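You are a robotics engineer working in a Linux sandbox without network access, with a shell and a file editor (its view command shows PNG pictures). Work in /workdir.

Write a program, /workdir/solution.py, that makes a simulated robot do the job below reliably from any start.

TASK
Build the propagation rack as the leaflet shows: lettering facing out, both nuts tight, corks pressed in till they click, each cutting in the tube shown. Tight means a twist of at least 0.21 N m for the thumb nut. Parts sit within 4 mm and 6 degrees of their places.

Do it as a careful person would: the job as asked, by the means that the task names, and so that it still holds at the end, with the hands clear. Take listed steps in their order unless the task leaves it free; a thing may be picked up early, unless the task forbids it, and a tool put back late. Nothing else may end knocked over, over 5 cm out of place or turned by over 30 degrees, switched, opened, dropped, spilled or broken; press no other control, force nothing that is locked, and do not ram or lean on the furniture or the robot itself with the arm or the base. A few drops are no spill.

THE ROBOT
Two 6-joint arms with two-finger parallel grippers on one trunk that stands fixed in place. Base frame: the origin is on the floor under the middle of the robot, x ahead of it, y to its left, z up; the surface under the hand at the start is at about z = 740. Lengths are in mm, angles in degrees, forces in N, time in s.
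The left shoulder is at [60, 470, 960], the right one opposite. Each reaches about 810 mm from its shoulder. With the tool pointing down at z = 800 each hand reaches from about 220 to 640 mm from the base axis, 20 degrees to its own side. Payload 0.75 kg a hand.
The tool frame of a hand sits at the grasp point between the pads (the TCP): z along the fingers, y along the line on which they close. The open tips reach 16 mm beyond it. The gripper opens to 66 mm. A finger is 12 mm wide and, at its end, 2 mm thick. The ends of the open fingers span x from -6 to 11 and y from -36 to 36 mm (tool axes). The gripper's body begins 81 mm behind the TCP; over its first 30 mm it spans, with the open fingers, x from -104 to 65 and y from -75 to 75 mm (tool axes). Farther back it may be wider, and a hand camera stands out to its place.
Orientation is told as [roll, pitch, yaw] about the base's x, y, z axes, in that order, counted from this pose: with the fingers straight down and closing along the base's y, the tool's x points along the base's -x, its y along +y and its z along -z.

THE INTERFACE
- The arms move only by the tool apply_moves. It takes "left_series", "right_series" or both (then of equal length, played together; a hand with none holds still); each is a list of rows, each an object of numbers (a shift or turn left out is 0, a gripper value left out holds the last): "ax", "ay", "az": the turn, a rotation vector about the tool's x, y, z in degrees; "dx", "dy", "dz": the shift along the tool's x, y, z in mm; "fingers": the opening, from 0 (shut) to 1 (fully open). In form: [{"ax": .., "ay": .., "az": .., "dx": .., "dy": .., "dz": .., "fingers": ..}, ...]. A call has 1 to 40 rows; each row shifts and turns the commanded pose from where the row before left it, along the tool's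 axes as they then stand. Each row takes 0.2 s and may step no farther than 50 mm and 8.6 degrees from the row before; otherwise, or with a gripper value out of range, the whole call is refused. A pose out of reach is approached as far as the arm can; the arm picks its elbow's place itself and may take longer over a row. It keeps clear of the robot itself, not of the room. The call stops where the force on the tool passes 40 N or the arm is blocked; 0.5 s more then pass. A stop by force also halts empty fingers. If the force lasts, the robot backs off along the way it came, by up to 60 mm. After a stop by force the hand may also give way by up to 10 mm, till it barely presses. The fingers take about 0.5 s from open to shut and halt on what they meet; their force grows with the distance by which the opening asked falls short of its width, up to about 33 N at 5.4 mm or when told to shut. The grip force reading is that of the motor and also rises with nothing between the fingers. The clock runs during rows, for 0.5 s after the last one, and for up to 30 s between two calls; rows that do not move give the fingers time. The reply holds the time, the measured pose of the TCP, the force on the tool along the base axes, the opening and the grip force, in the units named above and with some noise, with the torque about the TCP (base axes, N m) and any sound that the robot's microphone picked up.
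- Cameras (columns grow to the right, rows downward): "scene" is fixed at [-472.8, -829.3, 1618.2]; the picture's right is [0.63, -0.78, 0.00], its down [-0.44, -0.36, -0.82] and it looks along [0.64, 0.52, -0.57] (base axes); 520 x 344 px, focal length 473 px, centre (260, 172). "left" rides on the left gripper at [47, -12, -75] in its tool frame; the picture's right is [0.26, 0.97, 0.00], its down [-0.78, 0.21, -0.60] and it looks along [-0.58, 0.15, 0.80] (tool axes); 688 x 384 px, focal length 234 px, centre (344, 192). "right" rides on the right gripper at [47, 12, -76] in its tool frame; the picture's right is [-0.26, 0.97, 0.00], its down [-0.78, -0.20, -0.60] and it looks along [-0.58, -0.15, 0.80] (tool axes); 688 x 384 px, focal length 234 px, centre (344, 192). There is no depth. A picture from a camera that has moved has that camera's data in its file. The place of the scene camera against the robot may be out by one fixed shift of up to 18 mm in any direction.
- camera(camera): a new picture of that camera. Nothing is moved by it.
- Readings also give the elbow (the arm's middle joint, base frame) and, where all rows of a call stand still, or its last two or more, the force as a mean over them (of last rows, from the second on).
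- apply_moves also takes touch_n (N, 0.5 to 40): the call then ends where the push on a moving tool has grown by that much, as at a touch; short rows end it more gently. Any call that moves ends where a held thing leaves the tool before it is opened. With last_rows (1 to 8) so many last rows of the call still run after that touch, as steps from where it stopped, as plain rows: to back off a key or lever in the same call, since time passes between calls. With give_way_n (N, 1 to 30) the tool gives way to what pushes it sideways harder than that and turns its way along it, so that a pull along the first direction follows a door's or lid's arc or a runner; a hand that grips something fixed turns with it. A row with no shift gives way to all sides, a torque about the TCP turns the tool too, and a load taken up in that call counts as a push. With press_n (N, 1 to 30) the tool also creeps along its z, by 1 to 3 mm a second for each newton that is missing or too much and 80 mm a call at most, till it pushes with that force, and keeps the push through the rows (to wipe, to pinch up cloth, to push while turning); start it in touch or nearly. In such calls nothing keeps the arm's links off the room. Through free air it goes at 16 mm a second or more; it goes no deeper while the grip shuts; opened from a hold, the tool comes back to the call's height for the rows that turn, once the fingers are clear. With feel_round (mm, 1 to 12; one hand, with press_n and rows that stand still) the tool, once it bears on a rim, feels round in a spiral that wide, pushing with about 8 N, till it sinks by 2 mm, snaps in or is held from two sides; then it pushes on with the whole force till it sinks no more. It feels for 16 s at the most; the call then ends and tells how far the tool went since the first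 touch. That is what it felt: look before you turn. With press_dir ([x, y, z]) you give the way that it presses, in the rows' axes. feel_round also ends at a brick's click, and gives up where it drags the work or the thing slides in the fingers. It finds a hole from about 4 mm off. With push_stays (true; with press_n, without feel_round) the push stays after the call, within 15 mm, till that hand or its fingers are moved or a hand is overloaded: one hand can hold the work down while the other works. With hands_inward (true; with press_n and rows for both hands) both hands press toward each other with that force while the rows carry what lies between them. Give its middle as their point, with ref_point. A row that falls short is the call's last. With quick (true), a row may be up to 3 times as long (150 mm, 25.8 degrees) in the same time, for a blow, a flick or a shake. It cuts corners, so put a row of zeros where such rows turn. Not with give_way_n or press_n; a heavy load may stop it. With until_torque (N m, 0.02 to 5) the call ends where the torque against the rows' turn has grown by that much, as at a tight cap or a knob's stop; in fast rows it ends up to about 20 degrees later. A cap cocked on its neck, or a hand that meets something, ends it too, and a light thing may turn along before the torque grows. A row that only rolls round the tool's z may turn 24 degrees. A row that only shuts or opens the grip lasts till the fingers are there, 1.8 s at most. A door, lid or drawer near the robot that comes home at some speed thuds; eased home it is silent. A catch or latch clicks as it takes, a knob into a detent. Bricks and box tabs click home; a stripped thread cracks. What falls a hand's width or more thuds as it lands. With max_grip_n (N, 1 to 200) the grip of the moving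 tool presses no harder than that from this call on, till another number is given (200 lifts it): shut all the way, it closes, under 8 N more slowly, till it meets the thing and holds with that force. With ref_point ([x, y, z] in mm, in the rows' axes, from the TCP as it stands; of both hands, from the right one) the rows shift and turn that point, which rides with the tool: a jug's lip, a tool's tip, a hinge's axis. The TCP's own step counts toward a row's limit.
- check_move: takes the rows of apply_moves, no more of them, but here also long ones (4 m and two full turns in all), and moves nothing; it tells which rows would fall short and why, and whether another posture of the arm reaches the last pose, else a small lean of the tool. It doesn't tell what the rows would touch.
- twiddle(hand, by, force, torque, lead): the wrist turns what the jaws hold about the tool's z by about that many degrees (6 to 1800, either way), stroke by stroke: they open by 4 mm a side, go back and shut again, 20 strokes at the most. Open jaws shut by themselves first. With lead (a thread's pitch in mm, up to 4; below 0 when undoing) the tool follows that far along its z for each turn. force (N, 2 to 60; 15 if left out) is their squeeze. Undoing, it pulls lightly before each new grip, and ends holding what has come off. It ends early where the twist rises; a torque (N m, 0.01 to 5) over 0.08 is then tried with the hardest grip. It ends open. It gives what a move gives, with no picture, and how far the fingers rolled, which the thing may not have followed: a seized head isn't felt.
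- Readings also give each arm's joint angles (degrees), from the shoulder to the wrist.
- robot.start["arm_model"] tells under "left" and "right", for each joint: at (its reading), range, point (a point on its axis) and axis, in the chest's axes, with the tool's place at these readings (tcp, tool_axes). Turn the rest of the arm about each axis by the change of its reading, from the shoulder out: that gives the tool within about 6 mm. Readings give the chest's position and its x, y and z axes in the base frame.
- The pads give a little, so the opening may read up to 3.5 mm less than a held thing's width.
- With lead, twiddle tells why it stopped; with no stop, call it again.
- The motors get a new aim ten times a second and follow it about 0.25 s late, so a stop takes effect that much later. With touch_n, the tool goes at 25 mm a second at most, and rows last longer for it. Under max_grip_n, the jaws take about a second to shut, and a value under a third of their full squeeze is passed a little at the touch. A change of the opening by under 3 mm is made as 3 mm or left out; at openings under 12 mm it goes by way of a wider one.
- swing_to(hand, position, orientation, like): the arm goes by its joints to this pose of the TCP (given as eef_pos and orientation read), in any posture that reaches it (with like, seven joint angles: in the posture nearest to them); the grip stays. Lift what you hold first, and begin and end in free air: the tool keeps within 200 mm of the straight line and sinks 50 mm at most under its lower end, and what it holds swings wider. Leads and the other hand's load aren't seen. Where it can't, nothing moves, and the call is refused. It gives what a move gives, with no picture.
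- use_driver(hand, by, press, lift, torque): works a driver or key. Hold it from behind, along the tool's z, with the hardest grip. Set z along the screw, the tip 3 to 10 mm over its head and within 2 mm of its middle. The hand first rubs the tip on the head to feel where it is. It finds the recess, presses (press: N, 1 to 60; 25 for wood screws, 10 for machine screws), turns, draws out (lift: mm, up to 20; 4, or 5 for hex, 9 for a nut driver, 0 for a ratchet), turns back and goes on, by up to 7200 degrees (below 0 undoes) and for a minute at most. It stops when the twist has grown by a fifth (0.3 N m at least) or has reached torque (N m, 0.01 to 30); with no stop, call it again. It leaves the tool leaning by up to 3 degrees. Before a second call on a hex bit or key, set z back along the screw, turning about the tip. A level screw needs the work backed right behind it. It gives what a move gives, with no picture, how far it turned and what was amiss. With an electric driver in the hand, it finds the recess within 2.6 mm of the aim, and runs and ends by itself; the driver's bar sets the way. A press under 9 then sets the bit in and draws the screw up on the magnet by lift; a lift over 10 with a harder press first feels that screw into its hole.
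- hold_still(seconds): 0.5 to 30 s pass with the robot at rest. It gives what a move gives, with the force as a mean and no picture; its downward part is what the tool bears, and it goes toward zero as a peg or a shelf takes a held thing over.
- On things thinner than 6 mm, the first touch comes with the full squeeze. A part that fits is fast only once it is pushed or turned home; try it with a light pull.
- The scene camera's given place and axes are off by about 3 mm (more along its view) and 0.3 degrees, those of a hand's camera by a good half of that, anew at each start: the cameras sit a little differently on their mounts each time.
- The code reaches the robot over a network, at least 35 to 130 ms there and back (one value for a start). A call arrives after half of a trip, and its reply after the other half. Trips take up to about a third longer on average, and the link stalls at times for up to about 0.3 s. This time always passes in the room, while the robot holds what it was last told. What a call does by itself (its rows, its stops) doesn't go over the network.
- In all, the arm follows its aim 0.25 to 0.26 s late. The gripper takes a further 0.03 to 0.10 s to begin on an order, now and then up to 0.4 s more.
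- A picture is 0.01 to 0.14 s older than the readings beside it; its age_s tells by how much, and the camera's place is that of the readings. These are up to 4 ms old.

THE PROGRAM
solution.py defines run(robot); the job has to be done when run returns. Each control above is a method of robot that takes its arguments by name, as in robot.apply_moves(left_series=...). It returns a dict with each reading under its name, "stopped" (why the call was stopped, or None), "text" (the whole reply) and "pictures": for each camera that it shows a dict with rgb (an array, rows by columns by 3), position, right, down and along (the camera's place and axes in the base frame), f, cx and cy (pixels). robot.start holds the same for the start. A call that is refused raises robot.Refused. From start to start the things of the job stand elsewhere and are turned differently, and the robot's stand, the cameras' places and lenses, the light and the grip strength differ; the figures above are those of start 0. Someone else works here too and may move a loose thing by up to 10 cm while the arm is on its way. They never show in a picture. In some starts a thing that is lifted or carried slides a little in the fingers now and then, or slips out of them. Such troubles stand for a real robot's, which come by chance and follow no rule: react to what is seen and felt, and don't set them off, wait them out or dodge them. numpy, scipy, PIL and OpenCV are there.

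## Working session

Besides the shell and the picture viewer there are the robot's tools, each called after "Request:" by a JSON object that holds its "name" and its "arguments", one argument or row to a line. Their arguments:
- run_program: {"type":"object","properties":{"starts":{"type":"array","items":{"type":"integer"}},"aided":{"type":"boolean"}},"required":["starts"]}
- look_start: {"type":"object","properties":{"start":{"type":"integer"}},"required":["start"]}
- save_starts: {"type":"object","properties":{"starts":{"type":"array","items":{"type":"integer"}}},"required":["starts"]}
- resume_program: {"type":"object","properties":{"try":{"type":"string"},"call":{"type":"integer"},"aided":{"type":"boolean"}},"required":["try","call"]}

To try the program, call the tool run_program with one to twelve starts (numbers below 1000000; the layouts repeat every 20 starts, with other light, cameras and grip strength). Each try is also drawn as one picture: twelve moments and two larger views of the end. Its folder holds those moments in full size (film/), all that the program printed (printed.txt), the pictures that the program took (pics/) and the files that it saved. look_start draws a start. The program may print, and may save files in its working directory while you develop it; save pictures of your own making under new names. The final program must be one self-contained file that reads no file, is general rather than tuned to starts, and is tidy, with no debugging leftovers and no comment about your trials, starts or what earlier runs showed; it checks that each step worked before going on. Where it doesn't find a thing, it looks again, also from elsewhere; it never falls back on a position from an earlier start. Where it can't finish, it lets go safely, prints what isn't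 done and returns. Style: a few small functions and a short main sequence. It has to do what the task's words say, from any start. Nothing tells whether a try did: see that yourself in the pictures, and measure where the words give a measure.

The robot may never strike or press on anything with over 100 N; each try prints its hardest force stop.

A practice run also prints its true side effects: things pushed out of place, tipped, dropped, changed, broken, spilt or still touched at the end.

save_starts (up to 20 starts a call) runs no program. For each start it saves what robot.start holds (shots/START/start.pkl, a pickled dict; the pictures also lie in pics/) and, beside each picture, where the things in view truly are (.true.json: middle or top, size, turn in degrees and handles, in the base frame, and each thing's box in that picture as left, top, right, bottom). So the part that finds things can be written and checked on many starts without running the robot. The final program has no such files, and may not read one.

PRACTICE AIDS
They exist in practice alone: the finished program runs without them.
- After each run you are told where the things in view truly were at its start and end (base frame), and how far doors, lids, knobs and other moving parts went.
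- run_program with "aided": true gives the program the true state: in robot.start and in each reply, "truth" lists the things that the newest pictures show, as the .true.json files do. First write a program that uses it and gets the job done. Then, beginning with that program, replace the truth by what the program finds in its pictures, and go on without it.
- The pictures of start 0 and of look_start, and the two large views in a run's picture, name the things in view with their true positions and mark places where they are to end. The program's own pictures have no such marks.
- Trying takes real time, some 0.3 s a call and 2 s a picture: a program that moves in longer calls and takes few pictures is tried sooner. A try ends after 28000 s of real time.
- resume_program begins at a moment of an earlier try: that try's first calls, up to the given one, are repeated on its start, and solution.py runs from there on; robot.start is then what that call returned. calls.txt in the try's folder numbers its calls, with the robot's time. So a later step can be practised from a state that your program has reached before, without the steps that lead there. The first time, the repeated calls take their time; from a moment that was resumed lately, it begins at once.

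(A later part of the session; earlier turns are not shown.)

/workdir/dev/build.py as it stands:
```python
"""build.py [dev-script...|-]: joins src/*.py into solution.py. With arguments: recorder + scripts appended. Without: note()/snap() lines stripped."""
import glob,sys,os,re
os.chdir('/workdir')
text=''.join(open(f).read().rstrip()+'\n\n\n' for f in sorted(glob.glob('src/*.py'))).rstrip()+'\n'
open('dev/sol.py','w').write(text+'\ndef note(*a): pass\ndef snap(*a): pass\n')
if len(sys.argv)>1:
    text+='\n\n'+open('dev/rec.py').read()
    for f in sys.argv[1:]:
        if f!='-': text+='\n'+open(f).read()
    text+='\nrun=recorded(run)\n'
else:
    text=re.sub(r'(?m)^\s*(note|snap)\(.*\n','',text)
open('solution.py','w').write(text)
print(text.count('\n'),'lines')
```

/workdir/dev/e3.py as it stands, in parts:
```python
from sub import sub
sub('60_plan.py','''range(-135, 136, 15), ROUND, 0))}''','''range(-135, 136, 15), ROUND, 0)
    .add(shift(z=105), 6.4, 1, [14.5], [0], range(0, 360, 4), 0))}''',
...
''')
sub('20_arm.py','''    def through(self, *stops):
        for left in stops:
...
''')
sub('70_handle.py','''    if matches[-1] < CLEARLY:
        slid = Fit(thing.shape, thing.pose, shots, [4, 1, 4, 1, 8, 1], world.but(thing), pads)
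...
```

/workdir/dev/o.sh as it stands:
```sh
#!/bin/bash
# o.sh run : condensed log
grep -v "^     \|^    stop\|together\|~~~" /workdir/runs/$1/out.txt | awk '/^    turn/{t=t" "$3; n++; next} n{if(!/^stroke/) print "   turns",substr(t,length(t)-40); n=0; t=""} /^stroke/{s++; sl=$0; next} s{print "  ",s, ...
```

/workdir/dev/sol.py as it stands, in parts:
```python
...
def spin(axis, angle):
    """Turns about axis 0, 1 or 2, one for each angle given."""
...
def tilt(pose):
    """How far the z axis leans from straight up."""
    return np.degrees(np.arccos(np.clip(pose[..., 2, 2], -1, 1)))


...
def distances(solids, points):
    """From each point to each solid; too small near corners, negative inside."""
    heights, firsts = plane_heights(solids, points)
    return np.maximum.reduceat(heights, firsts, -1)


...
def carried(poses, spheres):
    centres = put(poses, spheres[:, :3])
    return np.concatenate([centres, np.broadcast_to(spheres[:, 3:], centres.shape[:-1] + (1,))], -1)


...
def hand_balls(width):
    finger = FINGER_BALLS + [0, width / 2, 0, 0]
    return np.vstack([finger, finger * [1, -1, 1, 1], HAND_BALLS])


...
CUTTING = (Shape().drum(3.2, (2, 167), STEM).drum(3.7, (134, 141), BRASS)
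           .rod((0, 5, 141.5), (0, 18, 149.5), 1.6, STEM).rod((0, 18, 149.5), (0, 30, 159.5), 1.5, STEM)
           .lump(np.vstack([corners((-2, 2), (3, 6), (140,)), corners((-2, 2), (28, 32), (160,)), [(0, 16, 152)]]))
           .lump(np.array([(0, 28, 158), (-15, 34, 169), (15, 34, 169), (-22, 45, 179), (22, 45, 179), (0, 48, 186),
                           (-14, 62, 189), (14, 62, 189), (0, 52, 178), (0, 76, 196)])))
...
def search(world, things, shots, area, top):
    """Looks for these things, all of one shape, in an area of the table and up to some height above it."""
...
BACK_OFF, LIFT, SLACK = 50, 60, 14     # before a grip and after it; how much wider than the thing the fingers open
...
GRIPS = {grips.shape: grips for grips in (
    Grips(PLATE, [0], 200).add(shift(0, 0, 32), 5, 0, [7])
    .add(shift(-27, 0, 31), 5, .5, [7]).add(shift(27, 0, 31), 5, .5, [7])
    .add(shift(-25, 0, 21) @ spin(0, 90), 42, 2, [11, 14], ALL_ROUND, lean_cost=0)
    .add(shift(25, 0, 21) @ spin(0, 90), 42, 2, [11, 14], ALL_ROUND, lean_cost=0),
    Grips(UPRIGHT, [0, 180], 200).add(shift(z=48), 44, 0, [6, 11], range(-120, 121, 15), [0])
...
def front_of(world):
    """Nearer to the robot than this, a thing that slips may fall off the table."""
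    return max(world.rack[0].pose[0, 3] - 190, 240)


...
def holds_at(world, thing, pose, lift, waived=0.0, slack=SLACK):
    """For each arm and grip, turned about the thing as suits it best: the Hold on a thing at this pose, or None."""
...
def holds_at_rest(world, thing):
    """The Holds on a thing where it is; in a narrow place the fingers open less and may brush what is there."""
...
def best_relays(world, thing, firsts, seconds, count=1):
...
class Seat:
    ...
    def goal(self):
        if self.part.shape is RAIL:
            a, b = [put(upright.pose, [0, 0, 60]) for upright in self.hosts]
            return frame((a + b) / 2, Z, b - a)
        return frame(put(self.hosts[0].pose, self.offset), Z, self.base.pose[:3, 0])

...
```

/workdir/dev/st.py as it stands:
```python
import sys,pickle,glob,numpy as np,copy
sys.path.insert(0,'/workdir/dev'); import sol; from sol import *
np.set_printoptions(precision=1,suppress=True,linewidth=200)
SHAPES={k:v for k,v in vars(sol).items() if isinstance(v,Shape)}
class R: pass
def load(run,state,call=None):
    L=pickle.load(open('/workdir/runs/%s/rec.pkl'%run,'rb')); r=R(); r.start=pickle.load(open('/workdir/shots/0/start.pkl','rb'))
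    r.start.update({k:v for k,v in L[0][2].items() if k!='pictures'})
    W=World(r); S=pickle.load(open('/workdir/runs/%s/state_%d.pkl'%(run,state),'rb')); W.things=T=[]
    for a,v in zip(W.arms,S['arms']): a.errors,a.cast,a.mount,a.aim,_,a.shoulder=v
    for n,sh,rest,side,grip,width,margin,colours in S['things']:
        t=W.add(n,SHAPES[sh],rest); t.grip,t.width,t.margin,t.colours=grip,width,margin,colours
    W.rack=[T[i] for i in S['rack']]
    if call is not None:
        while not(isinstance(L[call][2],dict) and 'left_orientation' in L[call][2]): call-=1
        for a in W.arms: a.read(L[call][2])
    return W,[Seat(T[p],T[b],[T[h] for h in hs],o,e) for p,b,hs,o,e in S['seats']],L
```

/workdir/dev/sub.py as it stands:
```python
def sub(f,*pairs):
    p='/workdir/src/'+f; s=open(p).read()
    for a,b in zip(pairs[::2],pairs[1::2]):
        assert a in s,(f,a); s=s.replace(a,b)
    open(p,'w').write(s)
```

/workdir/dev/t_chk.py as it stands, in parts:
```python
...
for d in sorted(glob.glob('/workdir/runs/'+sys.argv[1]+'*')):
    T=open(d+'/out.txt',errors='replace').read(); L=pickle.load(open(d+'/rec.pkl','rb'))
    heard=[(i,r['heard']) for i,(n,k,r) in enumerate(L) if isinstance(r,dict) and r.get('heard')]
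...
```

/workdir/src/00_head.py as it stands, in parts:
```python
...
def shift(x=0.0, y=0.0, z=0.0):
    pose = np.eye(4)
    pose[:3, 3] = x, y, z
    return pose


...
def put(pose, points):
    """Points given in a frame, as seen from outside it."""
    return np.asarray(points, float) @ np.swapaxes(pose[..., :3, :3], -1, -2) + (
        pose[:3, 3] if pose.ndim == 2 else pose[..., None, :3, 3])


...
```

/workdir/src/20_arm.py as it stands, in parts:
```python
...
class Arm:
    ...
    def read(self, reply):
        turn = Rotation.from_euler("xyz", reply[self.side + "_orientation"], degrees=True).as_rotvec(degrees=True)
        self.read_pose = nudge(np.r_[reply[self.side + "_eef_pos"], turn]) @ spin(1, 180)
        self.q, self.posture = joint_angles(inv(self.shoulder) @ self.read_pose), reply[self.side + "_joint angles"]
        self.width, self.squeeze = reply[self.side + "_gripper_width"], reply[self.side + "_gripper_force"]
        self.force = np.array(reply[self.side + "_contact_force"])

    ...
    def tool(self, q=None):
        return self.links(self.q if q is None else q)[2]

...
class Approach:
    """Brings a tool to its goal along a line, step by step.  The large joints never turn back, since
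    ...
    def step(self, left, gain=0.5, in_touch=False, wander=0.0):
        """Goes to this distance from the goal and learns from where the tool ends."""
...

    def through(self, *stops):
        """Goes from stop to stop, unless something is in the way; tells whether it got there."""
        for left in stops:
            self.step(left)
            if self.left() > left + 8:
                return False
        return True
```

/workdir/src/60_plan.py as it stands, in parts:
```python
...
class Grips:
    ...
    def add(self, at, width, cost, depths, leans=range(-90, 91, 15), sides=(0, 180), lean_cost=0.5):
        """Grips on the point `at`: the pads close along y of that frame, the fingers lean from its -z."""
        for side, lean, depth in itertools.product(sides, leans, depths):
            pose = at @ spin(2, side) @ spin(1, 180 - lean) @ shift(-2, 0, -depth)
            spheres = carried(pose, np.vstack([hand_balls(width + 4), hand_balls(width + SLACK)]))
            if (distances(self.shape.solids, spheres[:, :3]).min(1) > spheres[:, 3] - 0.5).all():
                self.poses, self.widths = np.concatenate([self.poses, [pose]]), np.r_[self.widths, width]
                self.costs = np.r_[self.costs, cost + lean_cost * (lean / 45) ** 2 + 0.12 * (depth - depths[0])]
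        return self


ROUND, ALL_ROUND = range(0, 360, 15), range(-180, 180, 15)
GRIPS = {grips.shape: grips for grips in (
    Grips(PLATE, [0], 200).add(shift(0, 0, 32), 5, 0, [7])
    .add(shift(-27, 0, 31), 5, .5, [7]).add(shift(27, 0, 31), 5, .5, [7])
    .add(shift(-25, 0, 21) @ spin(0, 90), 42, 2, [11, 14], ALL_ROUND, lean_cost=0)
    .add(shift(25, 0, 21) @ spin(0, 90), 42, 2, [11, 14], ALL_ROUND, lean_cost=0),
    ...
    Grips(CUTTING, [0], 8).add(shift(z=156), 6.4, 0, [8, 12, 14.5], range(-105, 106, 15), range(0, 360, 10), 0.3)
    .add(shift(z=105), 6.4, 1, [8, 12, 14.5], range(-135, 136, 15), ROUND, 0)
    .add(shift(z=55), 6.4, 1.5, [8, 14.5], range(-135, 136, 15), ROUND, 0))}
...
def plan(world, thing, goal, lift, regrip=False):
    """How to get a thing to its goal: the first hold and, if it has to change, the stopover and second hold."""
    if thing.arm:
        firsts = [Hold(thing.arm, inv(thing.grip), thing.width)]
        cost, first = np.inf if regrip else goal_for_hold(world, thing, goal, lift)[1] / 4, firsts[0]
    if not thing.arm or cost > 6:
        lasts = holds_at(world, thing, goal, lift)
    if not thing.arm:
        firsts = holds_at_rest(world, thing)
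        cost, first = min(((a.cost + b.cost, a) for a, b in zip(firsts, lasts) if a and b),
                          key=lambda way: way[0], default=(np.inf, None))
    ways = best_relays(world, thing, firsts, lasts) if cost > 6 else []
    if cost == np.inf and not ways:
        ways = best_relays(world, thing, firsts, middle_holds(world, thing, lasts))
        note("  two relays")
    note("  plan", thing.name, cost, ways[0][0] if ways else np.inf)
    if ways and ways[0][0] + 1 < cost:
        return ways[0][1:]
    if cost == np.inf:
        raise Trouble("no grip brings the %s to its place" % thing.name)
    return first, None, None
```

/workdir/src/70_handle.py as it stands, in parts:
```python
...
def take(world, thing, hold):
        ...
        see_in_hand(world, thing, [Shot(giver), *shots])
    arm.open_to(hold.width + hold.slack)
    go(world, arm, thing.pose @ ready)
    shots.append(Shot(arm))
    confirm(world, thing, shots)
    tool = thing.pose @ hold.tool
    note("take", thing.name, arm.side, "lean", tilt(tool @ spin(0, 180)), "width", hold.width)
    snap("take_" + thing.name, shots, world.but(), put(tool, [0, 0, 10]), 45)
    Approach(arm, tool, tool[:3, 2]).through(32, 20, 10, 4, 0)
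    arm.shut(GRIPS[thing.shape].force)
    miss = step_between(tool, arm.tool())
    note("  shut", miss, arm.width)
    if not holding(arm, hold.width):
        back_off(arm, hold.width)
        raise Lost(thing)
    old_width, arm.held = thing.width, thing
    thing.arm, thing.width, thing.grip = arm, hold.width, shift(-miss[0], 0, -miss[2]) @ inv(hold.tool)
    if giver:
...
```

```bash
cd /workdir; cat > /tmp/t2.py <<'EOF'
import pickle,glob,re,numpy as np,sys
from scipy.spatial.transform import Rotation
np.set_printoptions(precision=1,suppress=True,linewidth=200)
rows=[]
for d in sorted(glob.glob('/workdir/runs/04[0145]_*')):
    try: L=pickle.load(open(d+'/rec.pkl','rb'))
    except: continue
    for i,(n,k,r) in enumerate(L):
        if k.get('max_grip_n')==8 and isinstance(r,dict):
            side='left' if 'left_series' in k else 'right'
            R=Rotation.from_euler('xyz',r[side+'_orientation'],degrees=True).as_matrix(); z=-R[:,2]
            F=np.array([L[j][2][side+'_contact_force'] for j in range(i-5,i)])
            a=-(F@z); 
            rows.append((d[-12:],i,r[side+'_eef_pos'][2],a,np.linalg.norm(F-F[1],axis=1)))
low=[r for r in rows if r[2]<800]
for r in low: print(r[0],r[1],r[2],r[3],r[4])
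A=np.array([r[3]-r[3][1] for r in rows if r[2]>=800]); print(len(A)); print(np.percentile(A,[1,5,50,95,99,100],axis=0))
EOF
python3 /tmp/t2.py
```

```text
040_start306 1730 756.0 [2.5 3.3 2.8 3.2 5. ] [ 1.   0.   5.   5.5 10.9]
040_start309 1366 756.7 [3.2 3.2 3.3 3.2 3.4] [0.7 0.  1.3 3.2 6.3]
040_start312 1493 758.4 [3.5 2.2 3.2 2.1 2.8] [3.  0.  1.8 3.3 2.2]
040_start314 1616 759.6 [2.9 3.6 2.4 3.  3.3] [7.  0.  6.  4.5 3.7]
040_start334 1695 759.1 [3.5 3.1 2.9 3.1 1.6] [ 0.8  0.   3.5  3.7 11.6]
041_start401 1546 758.5 [3.6 4.5 3.7 3.5 2.8] [1.  0.  0.9 1.4 2. ]
041_start402 1658 780.2 [6.9 6.9 5.3 5.9 6. ] [1.7 0.  2.  1.6 1.8]
041_start404 1630 771.7 [3.4 4.2 3.3 3.2 2.3] [0.8 0.  1.  5.1 3.6]
041_start404 1776 762.7 [3.5 2.4 4.6 2.9 3. ] [1.6 0.  2.5 5.3 8.7]
041_start408 1439 771.5 [1.7 3.9 4.6 3.9 4.1] [5.2 0.  1.1 1.7 1.4]
041_start408 1519 758.3 [3.2 3.5 3.8 3.6 4. ] [1.  0.  9.1 8.6 7.1]
041_start408 1598 759.5 [2.7 4.1 3.1 2.2 2.5] [1.8 0.  2.5 2.  1.8]
041_start411 1718 759.6 [4.3 2.9 2.9 4.  3.8] [1.9 0.  2.  1.8 1.7]
041_start413 1634 758.1 [3.2 3.5 3.9 4.2 4.6] [0.8 0.  2.8 2.4 4.1]
041_start414 1609 758.9 [2.9 3.6 2.9 3.1 3.6] [ 1.6  0.   3.2 13.9  7.3]
041_start417 1438 768.8 [2.9 3.3 3.  2.2 1.5] [2.9 0.  0.7 2.3 3.5]
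044_start504 1523 780.1 [3.8 4.  2.3 2.2 3. ] [0.9 0.  2.2 4.  2.6]
044_start504 1659 767.8 [2.4 3.2 2.8 3.  3.1] [3.6 0.  2.  1.9 1.6]
044_start508 1454 756.9 [3.8 2.9 3.2 3.5 3.4] [1.1 0.  0.5 1.7 2.1]
044_start508 1540 759.1 [3.5 4.  3.9 5.8 4. ] [2.  0.  0.2 1.8 0.8]
044_start508 1622 761.7 [3.5 3.7 4.1 2.7 2.7] [1.2 0.  0.8 1.4 2.8]
044_start509 1569 756.5 [ 3.9  3.   3.6  2.7 14.2] [ 1.4  0.   0.6  0.7 11.7]
044_start511 1651 761.2 [3.4 4.4 4.5 2.1 3.8] [5.5 0.  5.3 2.8 2.5]
044_start514 1686 758.8 [2.8 3.5 2.8 3.7 3.9] [13.   0.   2.9  6.8  0.7]
044_start531 1727 758.6 [ 3.2  3.1  3.   5.4 13.6] [ 1.7  0.   0.6  3.9 13.1]
045_start601 1376 762.9 [4.  4.6 3.9 4.8 2.1] [2.7 0.  0.8 1.5 2.9]
045_start602 1716 781.4 [7.7 7.  5.9 6.2 5.4] [0.9 0.  1.8 1.4 2.2]
045_start606 1609 756.4 [2.8 2.5 4.1 3.4 3.2] [2.9 0.  2.2 1.3 1.1]
045_start611 1736 758.7 [ 3.9  5.   5.5 12.1 29.4] [ 2.5  0.   0.9  8.2 25.5]
045_start613 1796 757.4 [3.6 4.7 2.8 3.  3.8] [1.5 0.  3.9 2.9 1.8]
045_start614 1497 758.7 [10.4 10.2 10.6 13.2 19.3] [2.3 0.  2.  3.8 9.4]
045_start617 1825 768.9 [3.2 2.5 2.6 3.2 3.4] [1.6 0.  0.7 1.  1.3]
184
[[-2.   0.  -1.7 -1.8 -1.8]
 [-1.3  0.  -1.4 -1.1 -1.1]
 [-0.1  0.  -0.  -0.   0.2]
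 [ 1.2  0.   1.4  1.6  2.2]
 [ 2.2  0.   2.   2.7  6.3]
 [ 2.7  0.   2.4  5.8 10.3]]
```

```bash
cd /workdir/dev; grep -n "def ramp" -A4 ../src/00_head.py; cat > /tmp/t3.py <<'EOF'
from st import *
for name,sh in SHAPES.items():
    if sh in GRIPS:
        g=GRIPS[sh]; out=[]
        for p,w in zip(g.poses,g.widths):
            s=np.vstack(carried(p@np.array([shift(z=-z) for z in (0,8,16,28)]),hand_balls(w+SLACK)))
            out.append((distances(sh.solids,s[:,:3]).min(1)-s[:,3]).min())
        out=np.array(out); print(name,len(out),np.histogram(out,[-99,-.5,1,2,3,4,5,99])[0])
        if sh is CUTTING:
            top=put(g.poses,[2,0,10])[:,2]>130
            print('top',np.histogram(out[top],[-99,-.5,1,2,3,4,5,99])[0])
EOF
PYTHONPATH=.:$PYTHONPATH python3 /tmp/t3.py
```

```text
RAIL 30 [ 0  1  1  1  0  0 27]
PLATE 270 [  0   0   0   0   0   2 268]
UPRIGHT 119 [  0   0   0   0   0   0 119]
NUT 58 [ 0  1  0  0  0  0 57]
STOPPER 36 [ 0  0 10  0  0  0 26]
TUBE 30 [ 0  0  0  0  0  0 30]
CUTTING 2638 [   8  178  119  172  131  141 1889]Traceback (most recent call last):
  File "/tmp/t3.py", line 11, in <module>
    print('top',np.histogram(out[top],[-99,-.5,1,2,3,4,5,99])[0])
                             ~~~^^^^^
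IndexError: too many indices for array: array is 1-dimensional, but 2 were indexed
```

```bash
cd /workdir/dev; cat > /tmp/e2.py <<'EOF'
from sub import sub
sub('60_plan.py', '''        """Grips on the point `at`: the pads close along y of that frame, the fingers lean from its -z."""
        for side, lean, depth in itertools.product(sides, leans, depths):
            pose = at @ spin(2, side) @ spin(1, 180 - lean) @ shift(-2, 0, -depth)
            spheres = carried(pose, np.vstack([hand_balls(width + 4), hand_balls(width + SLACK)]))
            if (distances(self.shape.solids, spheres[:, :3]).min(1) > spheres[:, 3] - 0.5).all():
                self.poses, self.widths = np.concatenate([self.poses, [pose]]), np.r_[self.widths, width]
                self.costs = np.r_[self.costs, cost + lean_cost * (lean / 45) ** 2 + 0.12 * (depth - depths[0])]
        return self
''', '''        """Grips on the point `at`: the pads close along y of that frame, the fingers lean from its -z."""
        for side, lean, depth in itertools.product(sides, leans, depths):
            pose = at @ spin(2, side) @ spin(1, 180 - lean) @ shift(-2, 0, -depth)
            room = min(self.room(pose @ shift(z=-back), width + SLACK) for back in (0, 12))
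            if min(room, self.room(pose, width + 4)) > -0.5:
                extra = lean_cost * (lean / 45) ** 2 + 0.12 * (depth - depths[0]) + 1.5 * max(4 - room, 0)
                self.poses, self.widths = np.concatenate([self.poses, [pose]]), np.r_[self.widths, width]
                self.costs = np.r_[self.costs, cost + extra]
        return self

    def room(self, pose, width):
        """How far the hand, opened so wide, stays from the shape."""
        spheres = carried(pose, hand_balls(width))
        return (distances(self.shape.solids, spheres[:, :3]).min(1) - spheres[:, 3]).min()
''', '''    .add(shift(z=105), 6.4, 1,''', '''    .add(shift(z=161), 6.4, .4, [12, 14.5], range(-105, 106, 15), range(0, 360, 10), 0.3)
    .add(shift(z=105), 6.4, 1,''')
sub('20_arm.py', '''    def through(self, *stops):
        """Goes from stop to stop, unless something is in the way; tells whether it got there."""
        for left in stops:
            self.step(left)
            if self.left() > left + 8:
                return False
        return True
''', '''    def through(self, *stops, force=np.inf):
        """Goes from stop to stop, unless something is in the way or resists so hard; tells whether it got there."""
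        pushes = []
        for left in stops:
            self.step(left)
            pushes.append(-self.arm.force @ self.line)
            if self.left() > left + 8 or pushes[-1] > min(pushes) + force:
                return False
        return True
''')
sub('70_handle.py', '''    Approach(arm, tool, tool[:3, 2]).through(32, 20, 10, 4, 0)
''', '''    if thing.shape is CUTTING:      # a finger that comes down on it would crush it
        Approach(arm, tool, tool[:3, 2]).through(32, 22, 16, 12, 9, 6, 4, 2, 0, force=5.5)
    else:
        Approach(arm, tool, tool[:3, 2]).through(32, 20, 10, 4, 0)
''')
EOF
PYTHONPATH=.:$PYTHONPATH python3 /tmp/e2.py; python3 build.py -; cat > /tmp/t4.py <<'EOF'
import time; t=time.time()
from st import *
print('import',time.time()-t,{n:len(GRIPS[s].poses) for n,s in SHAPES.items() if s in GRIPS})
import re
for d in sorted(glob.glob('/workdir/runs/04[45]_*')):
    run=d.split('/')[-1]
    for m in re.finditer(r'STEP (\w+ cutting) state (\d+) call (\d+)',open(d+'/out.txt').read()):
        W,seats,L=load(run,int(m[2]),int(m[3]))
        seat=[s for s in seats if s.part.name==m[1]][0]; c=seat.part
        if tilt(c.pose)<20: continue
        t=time.time()
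        try: first,stop,second=plan(W,c,seat.goal(),138)
        except Trouble as e: print(run,e); continue
        print(run,m[1],'tilt %.0f leaf up %.0f'%(tilt(c.pose),np.degrees(np.arcsin(c.pose[2,1]))),'z',put(first.tool,[2,0,13]).round(0),'room %.1f cost %.1f'%(GRIPS[CUTTING].room(first.tool,20.4),first.cost),'relay' if second else '','%.1fs'%(time.time()-t))
EOF
export OMP_NUM_THREADS=1 OPENBLAS_NUM_THREADS=1; PYTHONPATH=.:$PYTHONPATH python3 /tmp/t4.py
```

```text
2245 lines
import 1.593421220779419 {'RAIL': 30, 'PLATE': 270, 'UPRIGHT': 119, 'NUT': 58, 'STOPPER': 36, 'TUBE': 30, 'CUTTING': 3420}
044_start504 pink cutting tilt 82 leaf up -12 z [ -1.   0. 161.] room 5.1 cost 2.6  1.3s
044_start504 purple cutting tilt 95 leaf up 26 z [ -1.   1. 105.] room 6.5 cost 2.1 relay 2.9s
044_start508 pink cutting tilt 78 leaf up -37 z [ 4.  4. 55.] room 7.2 cost 2.0 relay 3.2s
044_start508 white cutting tilt 89 leaf up 25 z [ -1.   1. 105.] room 6.5 cost 2.2 relay 3.3s
044_start508 purple cutting tilt 86 leaf up 25 z [ -1.   1. 105.] room 6.2 cost 1.8 relay 3.3s
044_start509 green cutting tilt 90 leaf up 38 z [  1.   1. 105.] room 6.6 cost 2.4 relay 2.6s
044_start511 green cutting tilt 94 leaf up 28 z [ -1.   1. 105.] room 6.6 cost 2.5 relay 3.5s
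044_start514 green cutting tilt 90 leaf up 24 z [-1.  1. 55.] room 6.5 cost 7.5 relay 2.9s
044_start531 green cutting tilt 94 leaf up 28 z [ -1.   1. 105.] room 6.5 cost 2.3 relay 3.6s
045_start601 green cutting tilt 97 leaf up 68 z [ 1.  1. 55.] room 6.6 cost 2.5 relay 3.1s
045_start602 purple cutting tilt 77 leaf up -34 z [  0.   4. 154.] room 7.0 cost 2.3  1.8s
045_start606 white cutting tilt 90 leaf up 26 z [-1.  1. 55.] room 6.5 cost 2.8 relay 2.9s
045_start611 green cutting tilt 94 leaf up 28 z [ -1.   0. 156.] room 0.0 cost 6.7  0.9s
045_start613 white cutting tilt 90 leaf up 22 z [-1.  0. 55.] room 6.6 cost 3.1 relay 3.5s
045_start614 green cutting tilt 88 leaf up 26 z [ -1.   1. 105.] room 6.5 cost 3.3 relay 3.0s
045_start617 green cutting tilt 78 leaf up -35 z [  1.   5. 106.] room 7.1 cost 2.1 relay 3.4s
```

```bash
cd /workdir/dev; cat > /tmp/t5.py <<'EOF'
from st import *
import re
for run in ('045_start611','044_start531','044_start511'):
    m=re.search(r'STEP (green cutting) state (\d+) call (\d+)',open('/workdir/runs/'+run+'/out.txt').read())
    W,seats,L=load(run,int(m[2]),int(m[3]))
    seat=[s for s in seats if s.part.name==m[1]][0]; c=seat.part; g=GRIPS[CUTTING]; n=len(g.poses)
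    firsts=holds_at_rest(W,c); lasts=holds_at(W,c,seat.goal(),138)
    print(run,m[2],front_of(W),[sum(h is not None for h in x) for x in (firsts[:n],firsts[n:],lasts[:n],lasts[n:])],[min([h.cost for h in x if h],default=np.inf) for x in (firsts[:n],firsts[n:],lasts[:n],lasts[n:])])
    both=sorted([(a.cost+b.cost,put(a.tool,[2,0,13])[2].round(),g.room(a.tool,20.4).round(1)) for a,b in zip(firsts,lasts) if a and b]); print(len(both),both[:6])
    for k in range(3): print([round(w[0],1) for w in best_relays(W,c,firsts,lasts)])
EOF
export OMP_NUM_THREADS=1 OPENBLAS_NUM_THREADS=1; PYTHONPATH=.:$PYTHONPATH python3 /tmp/t5.py 2>&1 | sed 's/np.float64//g'
```

```text
045_start611 18 336.1876329922943 [0, 151, 0, 314] [inf, (1.7253765911481138), inf, (0.9071096073560694)]
1 [((12.575256635635537), (156.0), (0.0))]
[]
[]
[]
044_start531 18 335.7021851679227 [0, 92, 0, 306] [inf, (1.8566561430550665), inf, (0.9166837988626722)]
0 []
[]
[]
[]
044_start511 18 335.0672459933196 [0, 105, 0, 307] [inf, (1.8310033010156563), inf, (0.9086903168129699)]
0 []
[]
[]
[]
```

```bash
cd /workdir/dev; cat > /tmp/e3.py <<'EOF'
from sub import sub
sub('60_plan.py', '''            if min(room, self.room(pose, width + 4)) > -0.5:
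''', '''            if room > 1 and self.room(pose, width + 4) > -0.5:
''', '''    if cost == np.inf and not ways:
        ways = best''', '''    if cost > 12 and not ways:
        ways = best''')
EOF
PYTHONPATH=.:$PYTHONPATH python3 /tmp/e3.py; python3 build.py -; export OMP_NUM_THREADS=1 OPENBLAS_NUM_THREADS=1; PYTHONPATH=.:$PYTHONPATH python3 /tmp/t4.py; cd ..; dev/o.sh 045_start606 200 | sed -n '/STEP upright state 2/,/STEP upright state 3/p' | head -90
```

```text
2245 lines
import 1.6416635513305664 {'RAIL': 29, 'PLATE': 270, 'UPRIGHT': 119, 'NUT': 57, 'STOPPER': 36, 'TUBE': 30, 'CUTTING': 3208}
044_start504 pink cutting tilt 82 leaf up -12 z [ -1.   0. 161.] room 5.1 cost 2.6  1.1s
044_start504 purple cutting tilt 95 leaf up 26 z [ -1.   1. 104.] room 6.5 cost 2.2 relay 2.7s
044_start508 pink cutting tilt 78 leaf up -37 z [ 5.  1. 55.] room 7.2 cost 2.0 relay 3.3s
044_start508 white cutting tilt 89 leaf up 25 z [ -1.   1. 105.] room 6.5 cost 2.2 relay 2.7s
044_start508 purple cutting tilt 86 leaf up 25 z [ -1.   1. 105.] room 6.5 cost 1.7 relay 3.5s
044_start509 green cutting tilt 90 leaf up 38 z [  1.   1. 105.] room 6.6 cost 2.4 relay 2.8s
044_start511 green cutting tilt 94 leaf up 28 z [ -1.   0. 105.] room 6.6 cost 2.4 relay 2.7s
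044_start514 green cutting tilt 90 leaf up 24 z [-1.  1. 55.] room 6.5 cost 7.5 relay 2.5s
044_start531 green cutting tilt 94 leaf up 28 z [  1.  -1. 105.] room 6.6 cost 2.9 relay 3.6s
045_start601 green cutting tilt 97 leaf up 68 z [-4. -4. 55.] room 7.2 cost 2.3 relay 2.8s
045_start602 purple cutting tilt 77 leaf up -34 z [  0.   4. 154.] room 7.0 cost 2.3  2.0s
045_start606 white cutting tilt 90 leaf up 26 z [-1.  1. 55.] room 6.5 cost 2.8 relay 2.7s
045_start611 green cutting tilt 94 leaf up 28 z [ -1.   1. 105.] room 5.1 cost 2.5 relay 3.6s
045_start613 white cutting tilt 90 leaf up 22 z [-1.  0. 55.] room 6.6 cost 3.1 relay 2.9s
045_start614 green cutting tilt 88 leaf up 26 z [ -1.   1. 105.] room 6.5 cost 3.3 relay 2.6s
045_start617 green cutting tilt 78 leaf up -35 z [ -0.  -2. 105.] room 6.5 cost 2.2 relay 3.3s
STEP upright state 2 call 143 t 242
  plan upright inf 4.37
take upright left lean 14.71 width 44.0
    settled 49.71 [ 0.89 -0.98 -0.    0.05  0.04 -0.16]
  shut [-0.78 -0.16  0.06  0.12 -0.12  0.15] 42.8
  slid? [-0.01  0.01  0.02 -0.09 -0.   -0.21] 0.81
    settled 28.76 [ 1.43 -1.16 -0.36  0.06  0.08  0.09]
  down [ 1.45  0.72  1.17  0.38 -0.41  0.05]
  plan upright 1.43 inf
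take upright right lean 15.48 width 44.0
    settled 52.03 [-0.64 -1.15  0.    0.09 -0.23  0.07]
  shut [-0.62 -0.23  0.43  0.15 -0.15 -0.16] 42.8
  slid? [ 0.58 -0.15  0.89  0.7   4.79  0.43] 0.37
  slid? [-1.45 -0.59  0.42  1.12  7.74  1.45] 0.33
    settled 34.76 [-1.33  2.13 -0.64 -0.04 -0.18 -0.43]
TROUBLE upright something is in the way of the upright 
AGAIN upright
  plan upright 0.23 inf
  slid? [ 0.23 -0.33 -0.76 -1.11 -0.14 -0.14] 0.4
  slid? [ 0.63 -1.02  1.58  0.66  4.34  0.49] 0.41
    settled 34.36 [-1.34  0.23 -0.58 -0.05  0.   -0.23]
TROUBLE upright something is in the way of the upright 
AGAIN upright
  plan upright 0.21 inf
  slid? [ 0.4  -0.22 -0.53 -0.17 -0.05  0.12] 0.34
  slid? [ 0.41  0.29 -0.5  -0.39 -0.18  0.11] 0.36
    settled 34.61 [ 0.21 -0.44  0.11 -0.13 -0.12  0.03]
TROUBLE upright something is in the way of the upright 
AGAIN upright
  plan upright 0.2 inf
  slid? [-0.91 -0.    1.91  0.28 -0.26  0.34] 0.36
  slid? [ 0.64 -0.57  2.24  0.93  4.15  0.61] 0.38
    settled 37.35 [-1.2   0.05 -0.5   0.    0.1  -0.2 ]
TROUBLE upright something is in the way of the upright 
AGAIN upright
  plan upright inf 1.99
  slid? [ 0.07  0.03 -0.18 -0.31  0.05  0.52] 0.29
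    settled 30.58 [-0.29 -1.48  0.01  0.09 -0.05  0.14]
  down [ 1.93 -2.03 18.29 -0.65 -0.47  0.16]
  plan upright 1.38 inf
TROUBLE upright the upright is not where it was 
fit upright [ 378.31 -198.91  801.69] 0.06 0.13 406.49 [0.13]
fit upright [505.79 256.14 793.66] 0.37 0.12 19.31 [0.12]
fit upright [ 380.22 -161.68  748.37] 89.41 0.87 378.99 [0.86 0.87 0.86 0.4  0.41 0.41 0.86 0.87 0.86 0.41 0.66 0.4 ]
AGAIN upright
  plan upright 1.06 inf
take upright left lean 0.69 width 44.0
    settled 49.18 [ 0.08 -1.12  0.   -0.09  0.23 -0.14]
  shut [-0.65 -0.83  1.73  0.27 -0.23 -0.13] 43.0
  slid? [ 1.54 -0.22  0.11 -0.21 -1.17 -1.21] 0.71
    settled 30.93 [-0.61 -0.86  0.02 -0.01  0.25  0.05]
  worked 0.85 2
  on rack upright [-0.13  0.35  0.21 -0.33  0.29  0.21]
STEP upright state 3 call 371 t 706
```

```bash
cd /workdir; ls runs/045_start606/snap | head -22; dev/o.sh 045_start617 160 | sed -n '/STEP upright state 3/,/STEP rail/p' | grep -v settled | head -120
```

```text
001_closer_white_cutting.png
002_take_name_plate.png
003_up_name_plate.png
004_seated_name_plate.png
005_take_upright.png
006_take_upright.png
007_up_upright.png
008_stuck_upright.png
009_up_upright.png
010_stuck_upright.png
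011_up_upright.png
012_stuck_upright.png
013_up_upright.png
014_stuck_upright.png
015_lost_upright.png
016_closer_upright.png
017_take_upright.png
018_up_upright.png
019_seated_upright.png
020_take_upright.png
021_take_upright.png
022_take_upright.png
STEP upright state 3 call 208 t 380
  plan upright 4.72 inf
take upright left lean 28.86 width 44.0
  shut [ 1.91 -0.22 -0.7   0.29  0.46  0.17] 42.8
  slid? [ 0.01  0.25 -0.71 -0.2  -0.04 -0.28] 0.61
  worked 6.59 14
TROUBLE upright the upright does not go down 
AGAIN upright
  plan upright 0.27 inf
  slid? [ 0.12 -0.04  0.87 -0.05  1.07  0.1 ] 0.58
  worked 6.95 14
TROUBLE upright the upright does not go down 
AGAIN upright
  plan upright 0.27 inf
  slid? [ 0.28  0.04 -0.01 -0.11  0.17 -0.08] 0.6
  worked 6.97 14
TROUBLE upright the upright does not go down 
AGAIN upright
  plan upright 0.27 inf
  slid? [-0.01 -0.3  -0.02 -0.02 -0.03 -0.04] 0.61
  worked 6.9 14
TROUBLE upright the upright does not go down 
AGAIN upright
  two relays
  plan upright inf 6.93
  slid? [-0.03  0.08  0.27  0.02  0.06  0.04] 0.56
take upright right lean 78.84 width 16.0
  shut [ 0.06  0.84  0.32 -0.14 -0.08 -0.17] 14.9
  plan upright inf 3.84
  slid? [-0.03  0.03  0.18 -0.22  0.1  -0.23] 0.56
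take upright left lean 58.61 width 44.0
  shut [ 0.13 -1.2   0.31  0.16  0.18 -0.02] 43.0
  plan upright 0.2 inf
  slid? [-0.12  0.1  -0.25  0.16 -0.12 -0.34] 0.48
  worked 6.7 14
TROUBLE upright the upright does not go down 
AGAIN upright
  plan upright 0.19 inf
  slid? [-0.08  0.17  0.26  0.34  0.24 -0.04] 0.54
  worked 7.02 14
TROUBLE upright the upright does not go down 
AGAIN upright
  plan upright 0.19 inf
  slid? [ 0.1  -0.76 -0.14 -0.18  0.19 -0.04] 0.58
  worked 6.75 14
TROUBLE upright the upright does not go down 
AGAIN upright
  plan upright 0.19 inf
  slid? [-0.86 -0.1   0.56  0.25  0.14  0.43] 0.53
  worked 6.54 14
TROUBLE upright the upright does not go down 
AGAIN upright
  plan upright 0.19 inf
  slid? [ 0.82  0.66 -0.04  0.4  -0.1   0.17] 0.56
  worked 6.75 14
TROUBLE upright the upright does not go down 
AGAIN upright
  two relays
  plan upright inf 6.94
  slid? [-0.07  0.01  0.06 -0.01  0.08 -0.05] 0.5
  down [-2.38  0.46  7.4   0.45  0.42  0.14]
  plan upright 1.37 inf
TROUBLE upright the upright is not where it was 
fit upright [363.98 -17.33 793.16] 3.29 0.15 468.66 [0.14]
fit upright [555.58 402.31 794.11] 0.5 0.08 52.37 [0.08]
fit upright [555.33 302.26 794.19] 0.76 0.07 56.77 [0.07]
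fit upright [307.06  18.08 749.41] 89.85 0.86 319.68 [0.86 0.86 0.85 0.5  0.4  0.5  0.86 0.86 0.85 0.49 0.65 0.49]
AGAIN upright
  plan upright 6.16 5.42
take upright left lean 15.58 width 44.0
  shut [-1.01 -1.32 -3.39  0.9  -0.24  0.29] 42.8
  slid? [ 1.09  1.19 -1.84  0.31 -0.49  0.3 ] 0.75
  worked 1.09 2
  on rack upright [-0.13 -0.25 -0.11  0.56 -0.15 -0.16]
STEP rail state 4 call 712 t 1283
```

```bash
cd /workdir; ls runs/045_start617/snap | head -20; S=runs/045_start606/snap; T=runs/045_start617/snap; python3 dev/vs.py 2 $S/005_take_upright.png $S/006_take_upright.png $S/007_up_upright.png $S/008_stuck_upright.png $(ls $T/*take_upright.png | sed -n 2p) $(ls $T/*up_upright.png | sed -n 2p) $(ls $T/*stuck_upright.png | sed -n 1p); cat dev/vs.py
```

```text
001_closer_green_cutting.png
002_take_name_plate.png
003_up_name_plate.png
004_seated_name_plate.png
005_take_upright.png
006_take_upright.png
007_up_upright.png
008_seated_upright.png
009_take_upright.png
010_up_upright.png
011_stuck_upright.png
012_up_upright.png
013_stuck_upright.png
014_up_upright.png
015_stuck_upright.png
016_up_upright.png
017_stuck_upright.png
018_take_upright.png
019_take_upright.png
020_up_upright.png
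"""vs.py [per-row] files...: tiles pictures into v/a.png"""
import sys,cv2,numpy as np
a=sys.argv[1:]; n=int(a.pop(0)) if a[0].isdigit() else 1
ims=[cv2.imread(f) for f in a]; h=max(i.shape[0] for i in ims)
rows=[np.hstack([np.pad(i,((0,h-i.shape[0]+3),(0,6),(0,0))) for i in ims[k:k+n]]) for k in range(0,len(ims),n)]; w=max(r.shape[1] for r in rows)
cv2.imwrite('/workdir/v/a.png',np.vstack([np.pad(r,((0,0),(0,w-r.shape[1]),(0,0))) for r in rows]))
```

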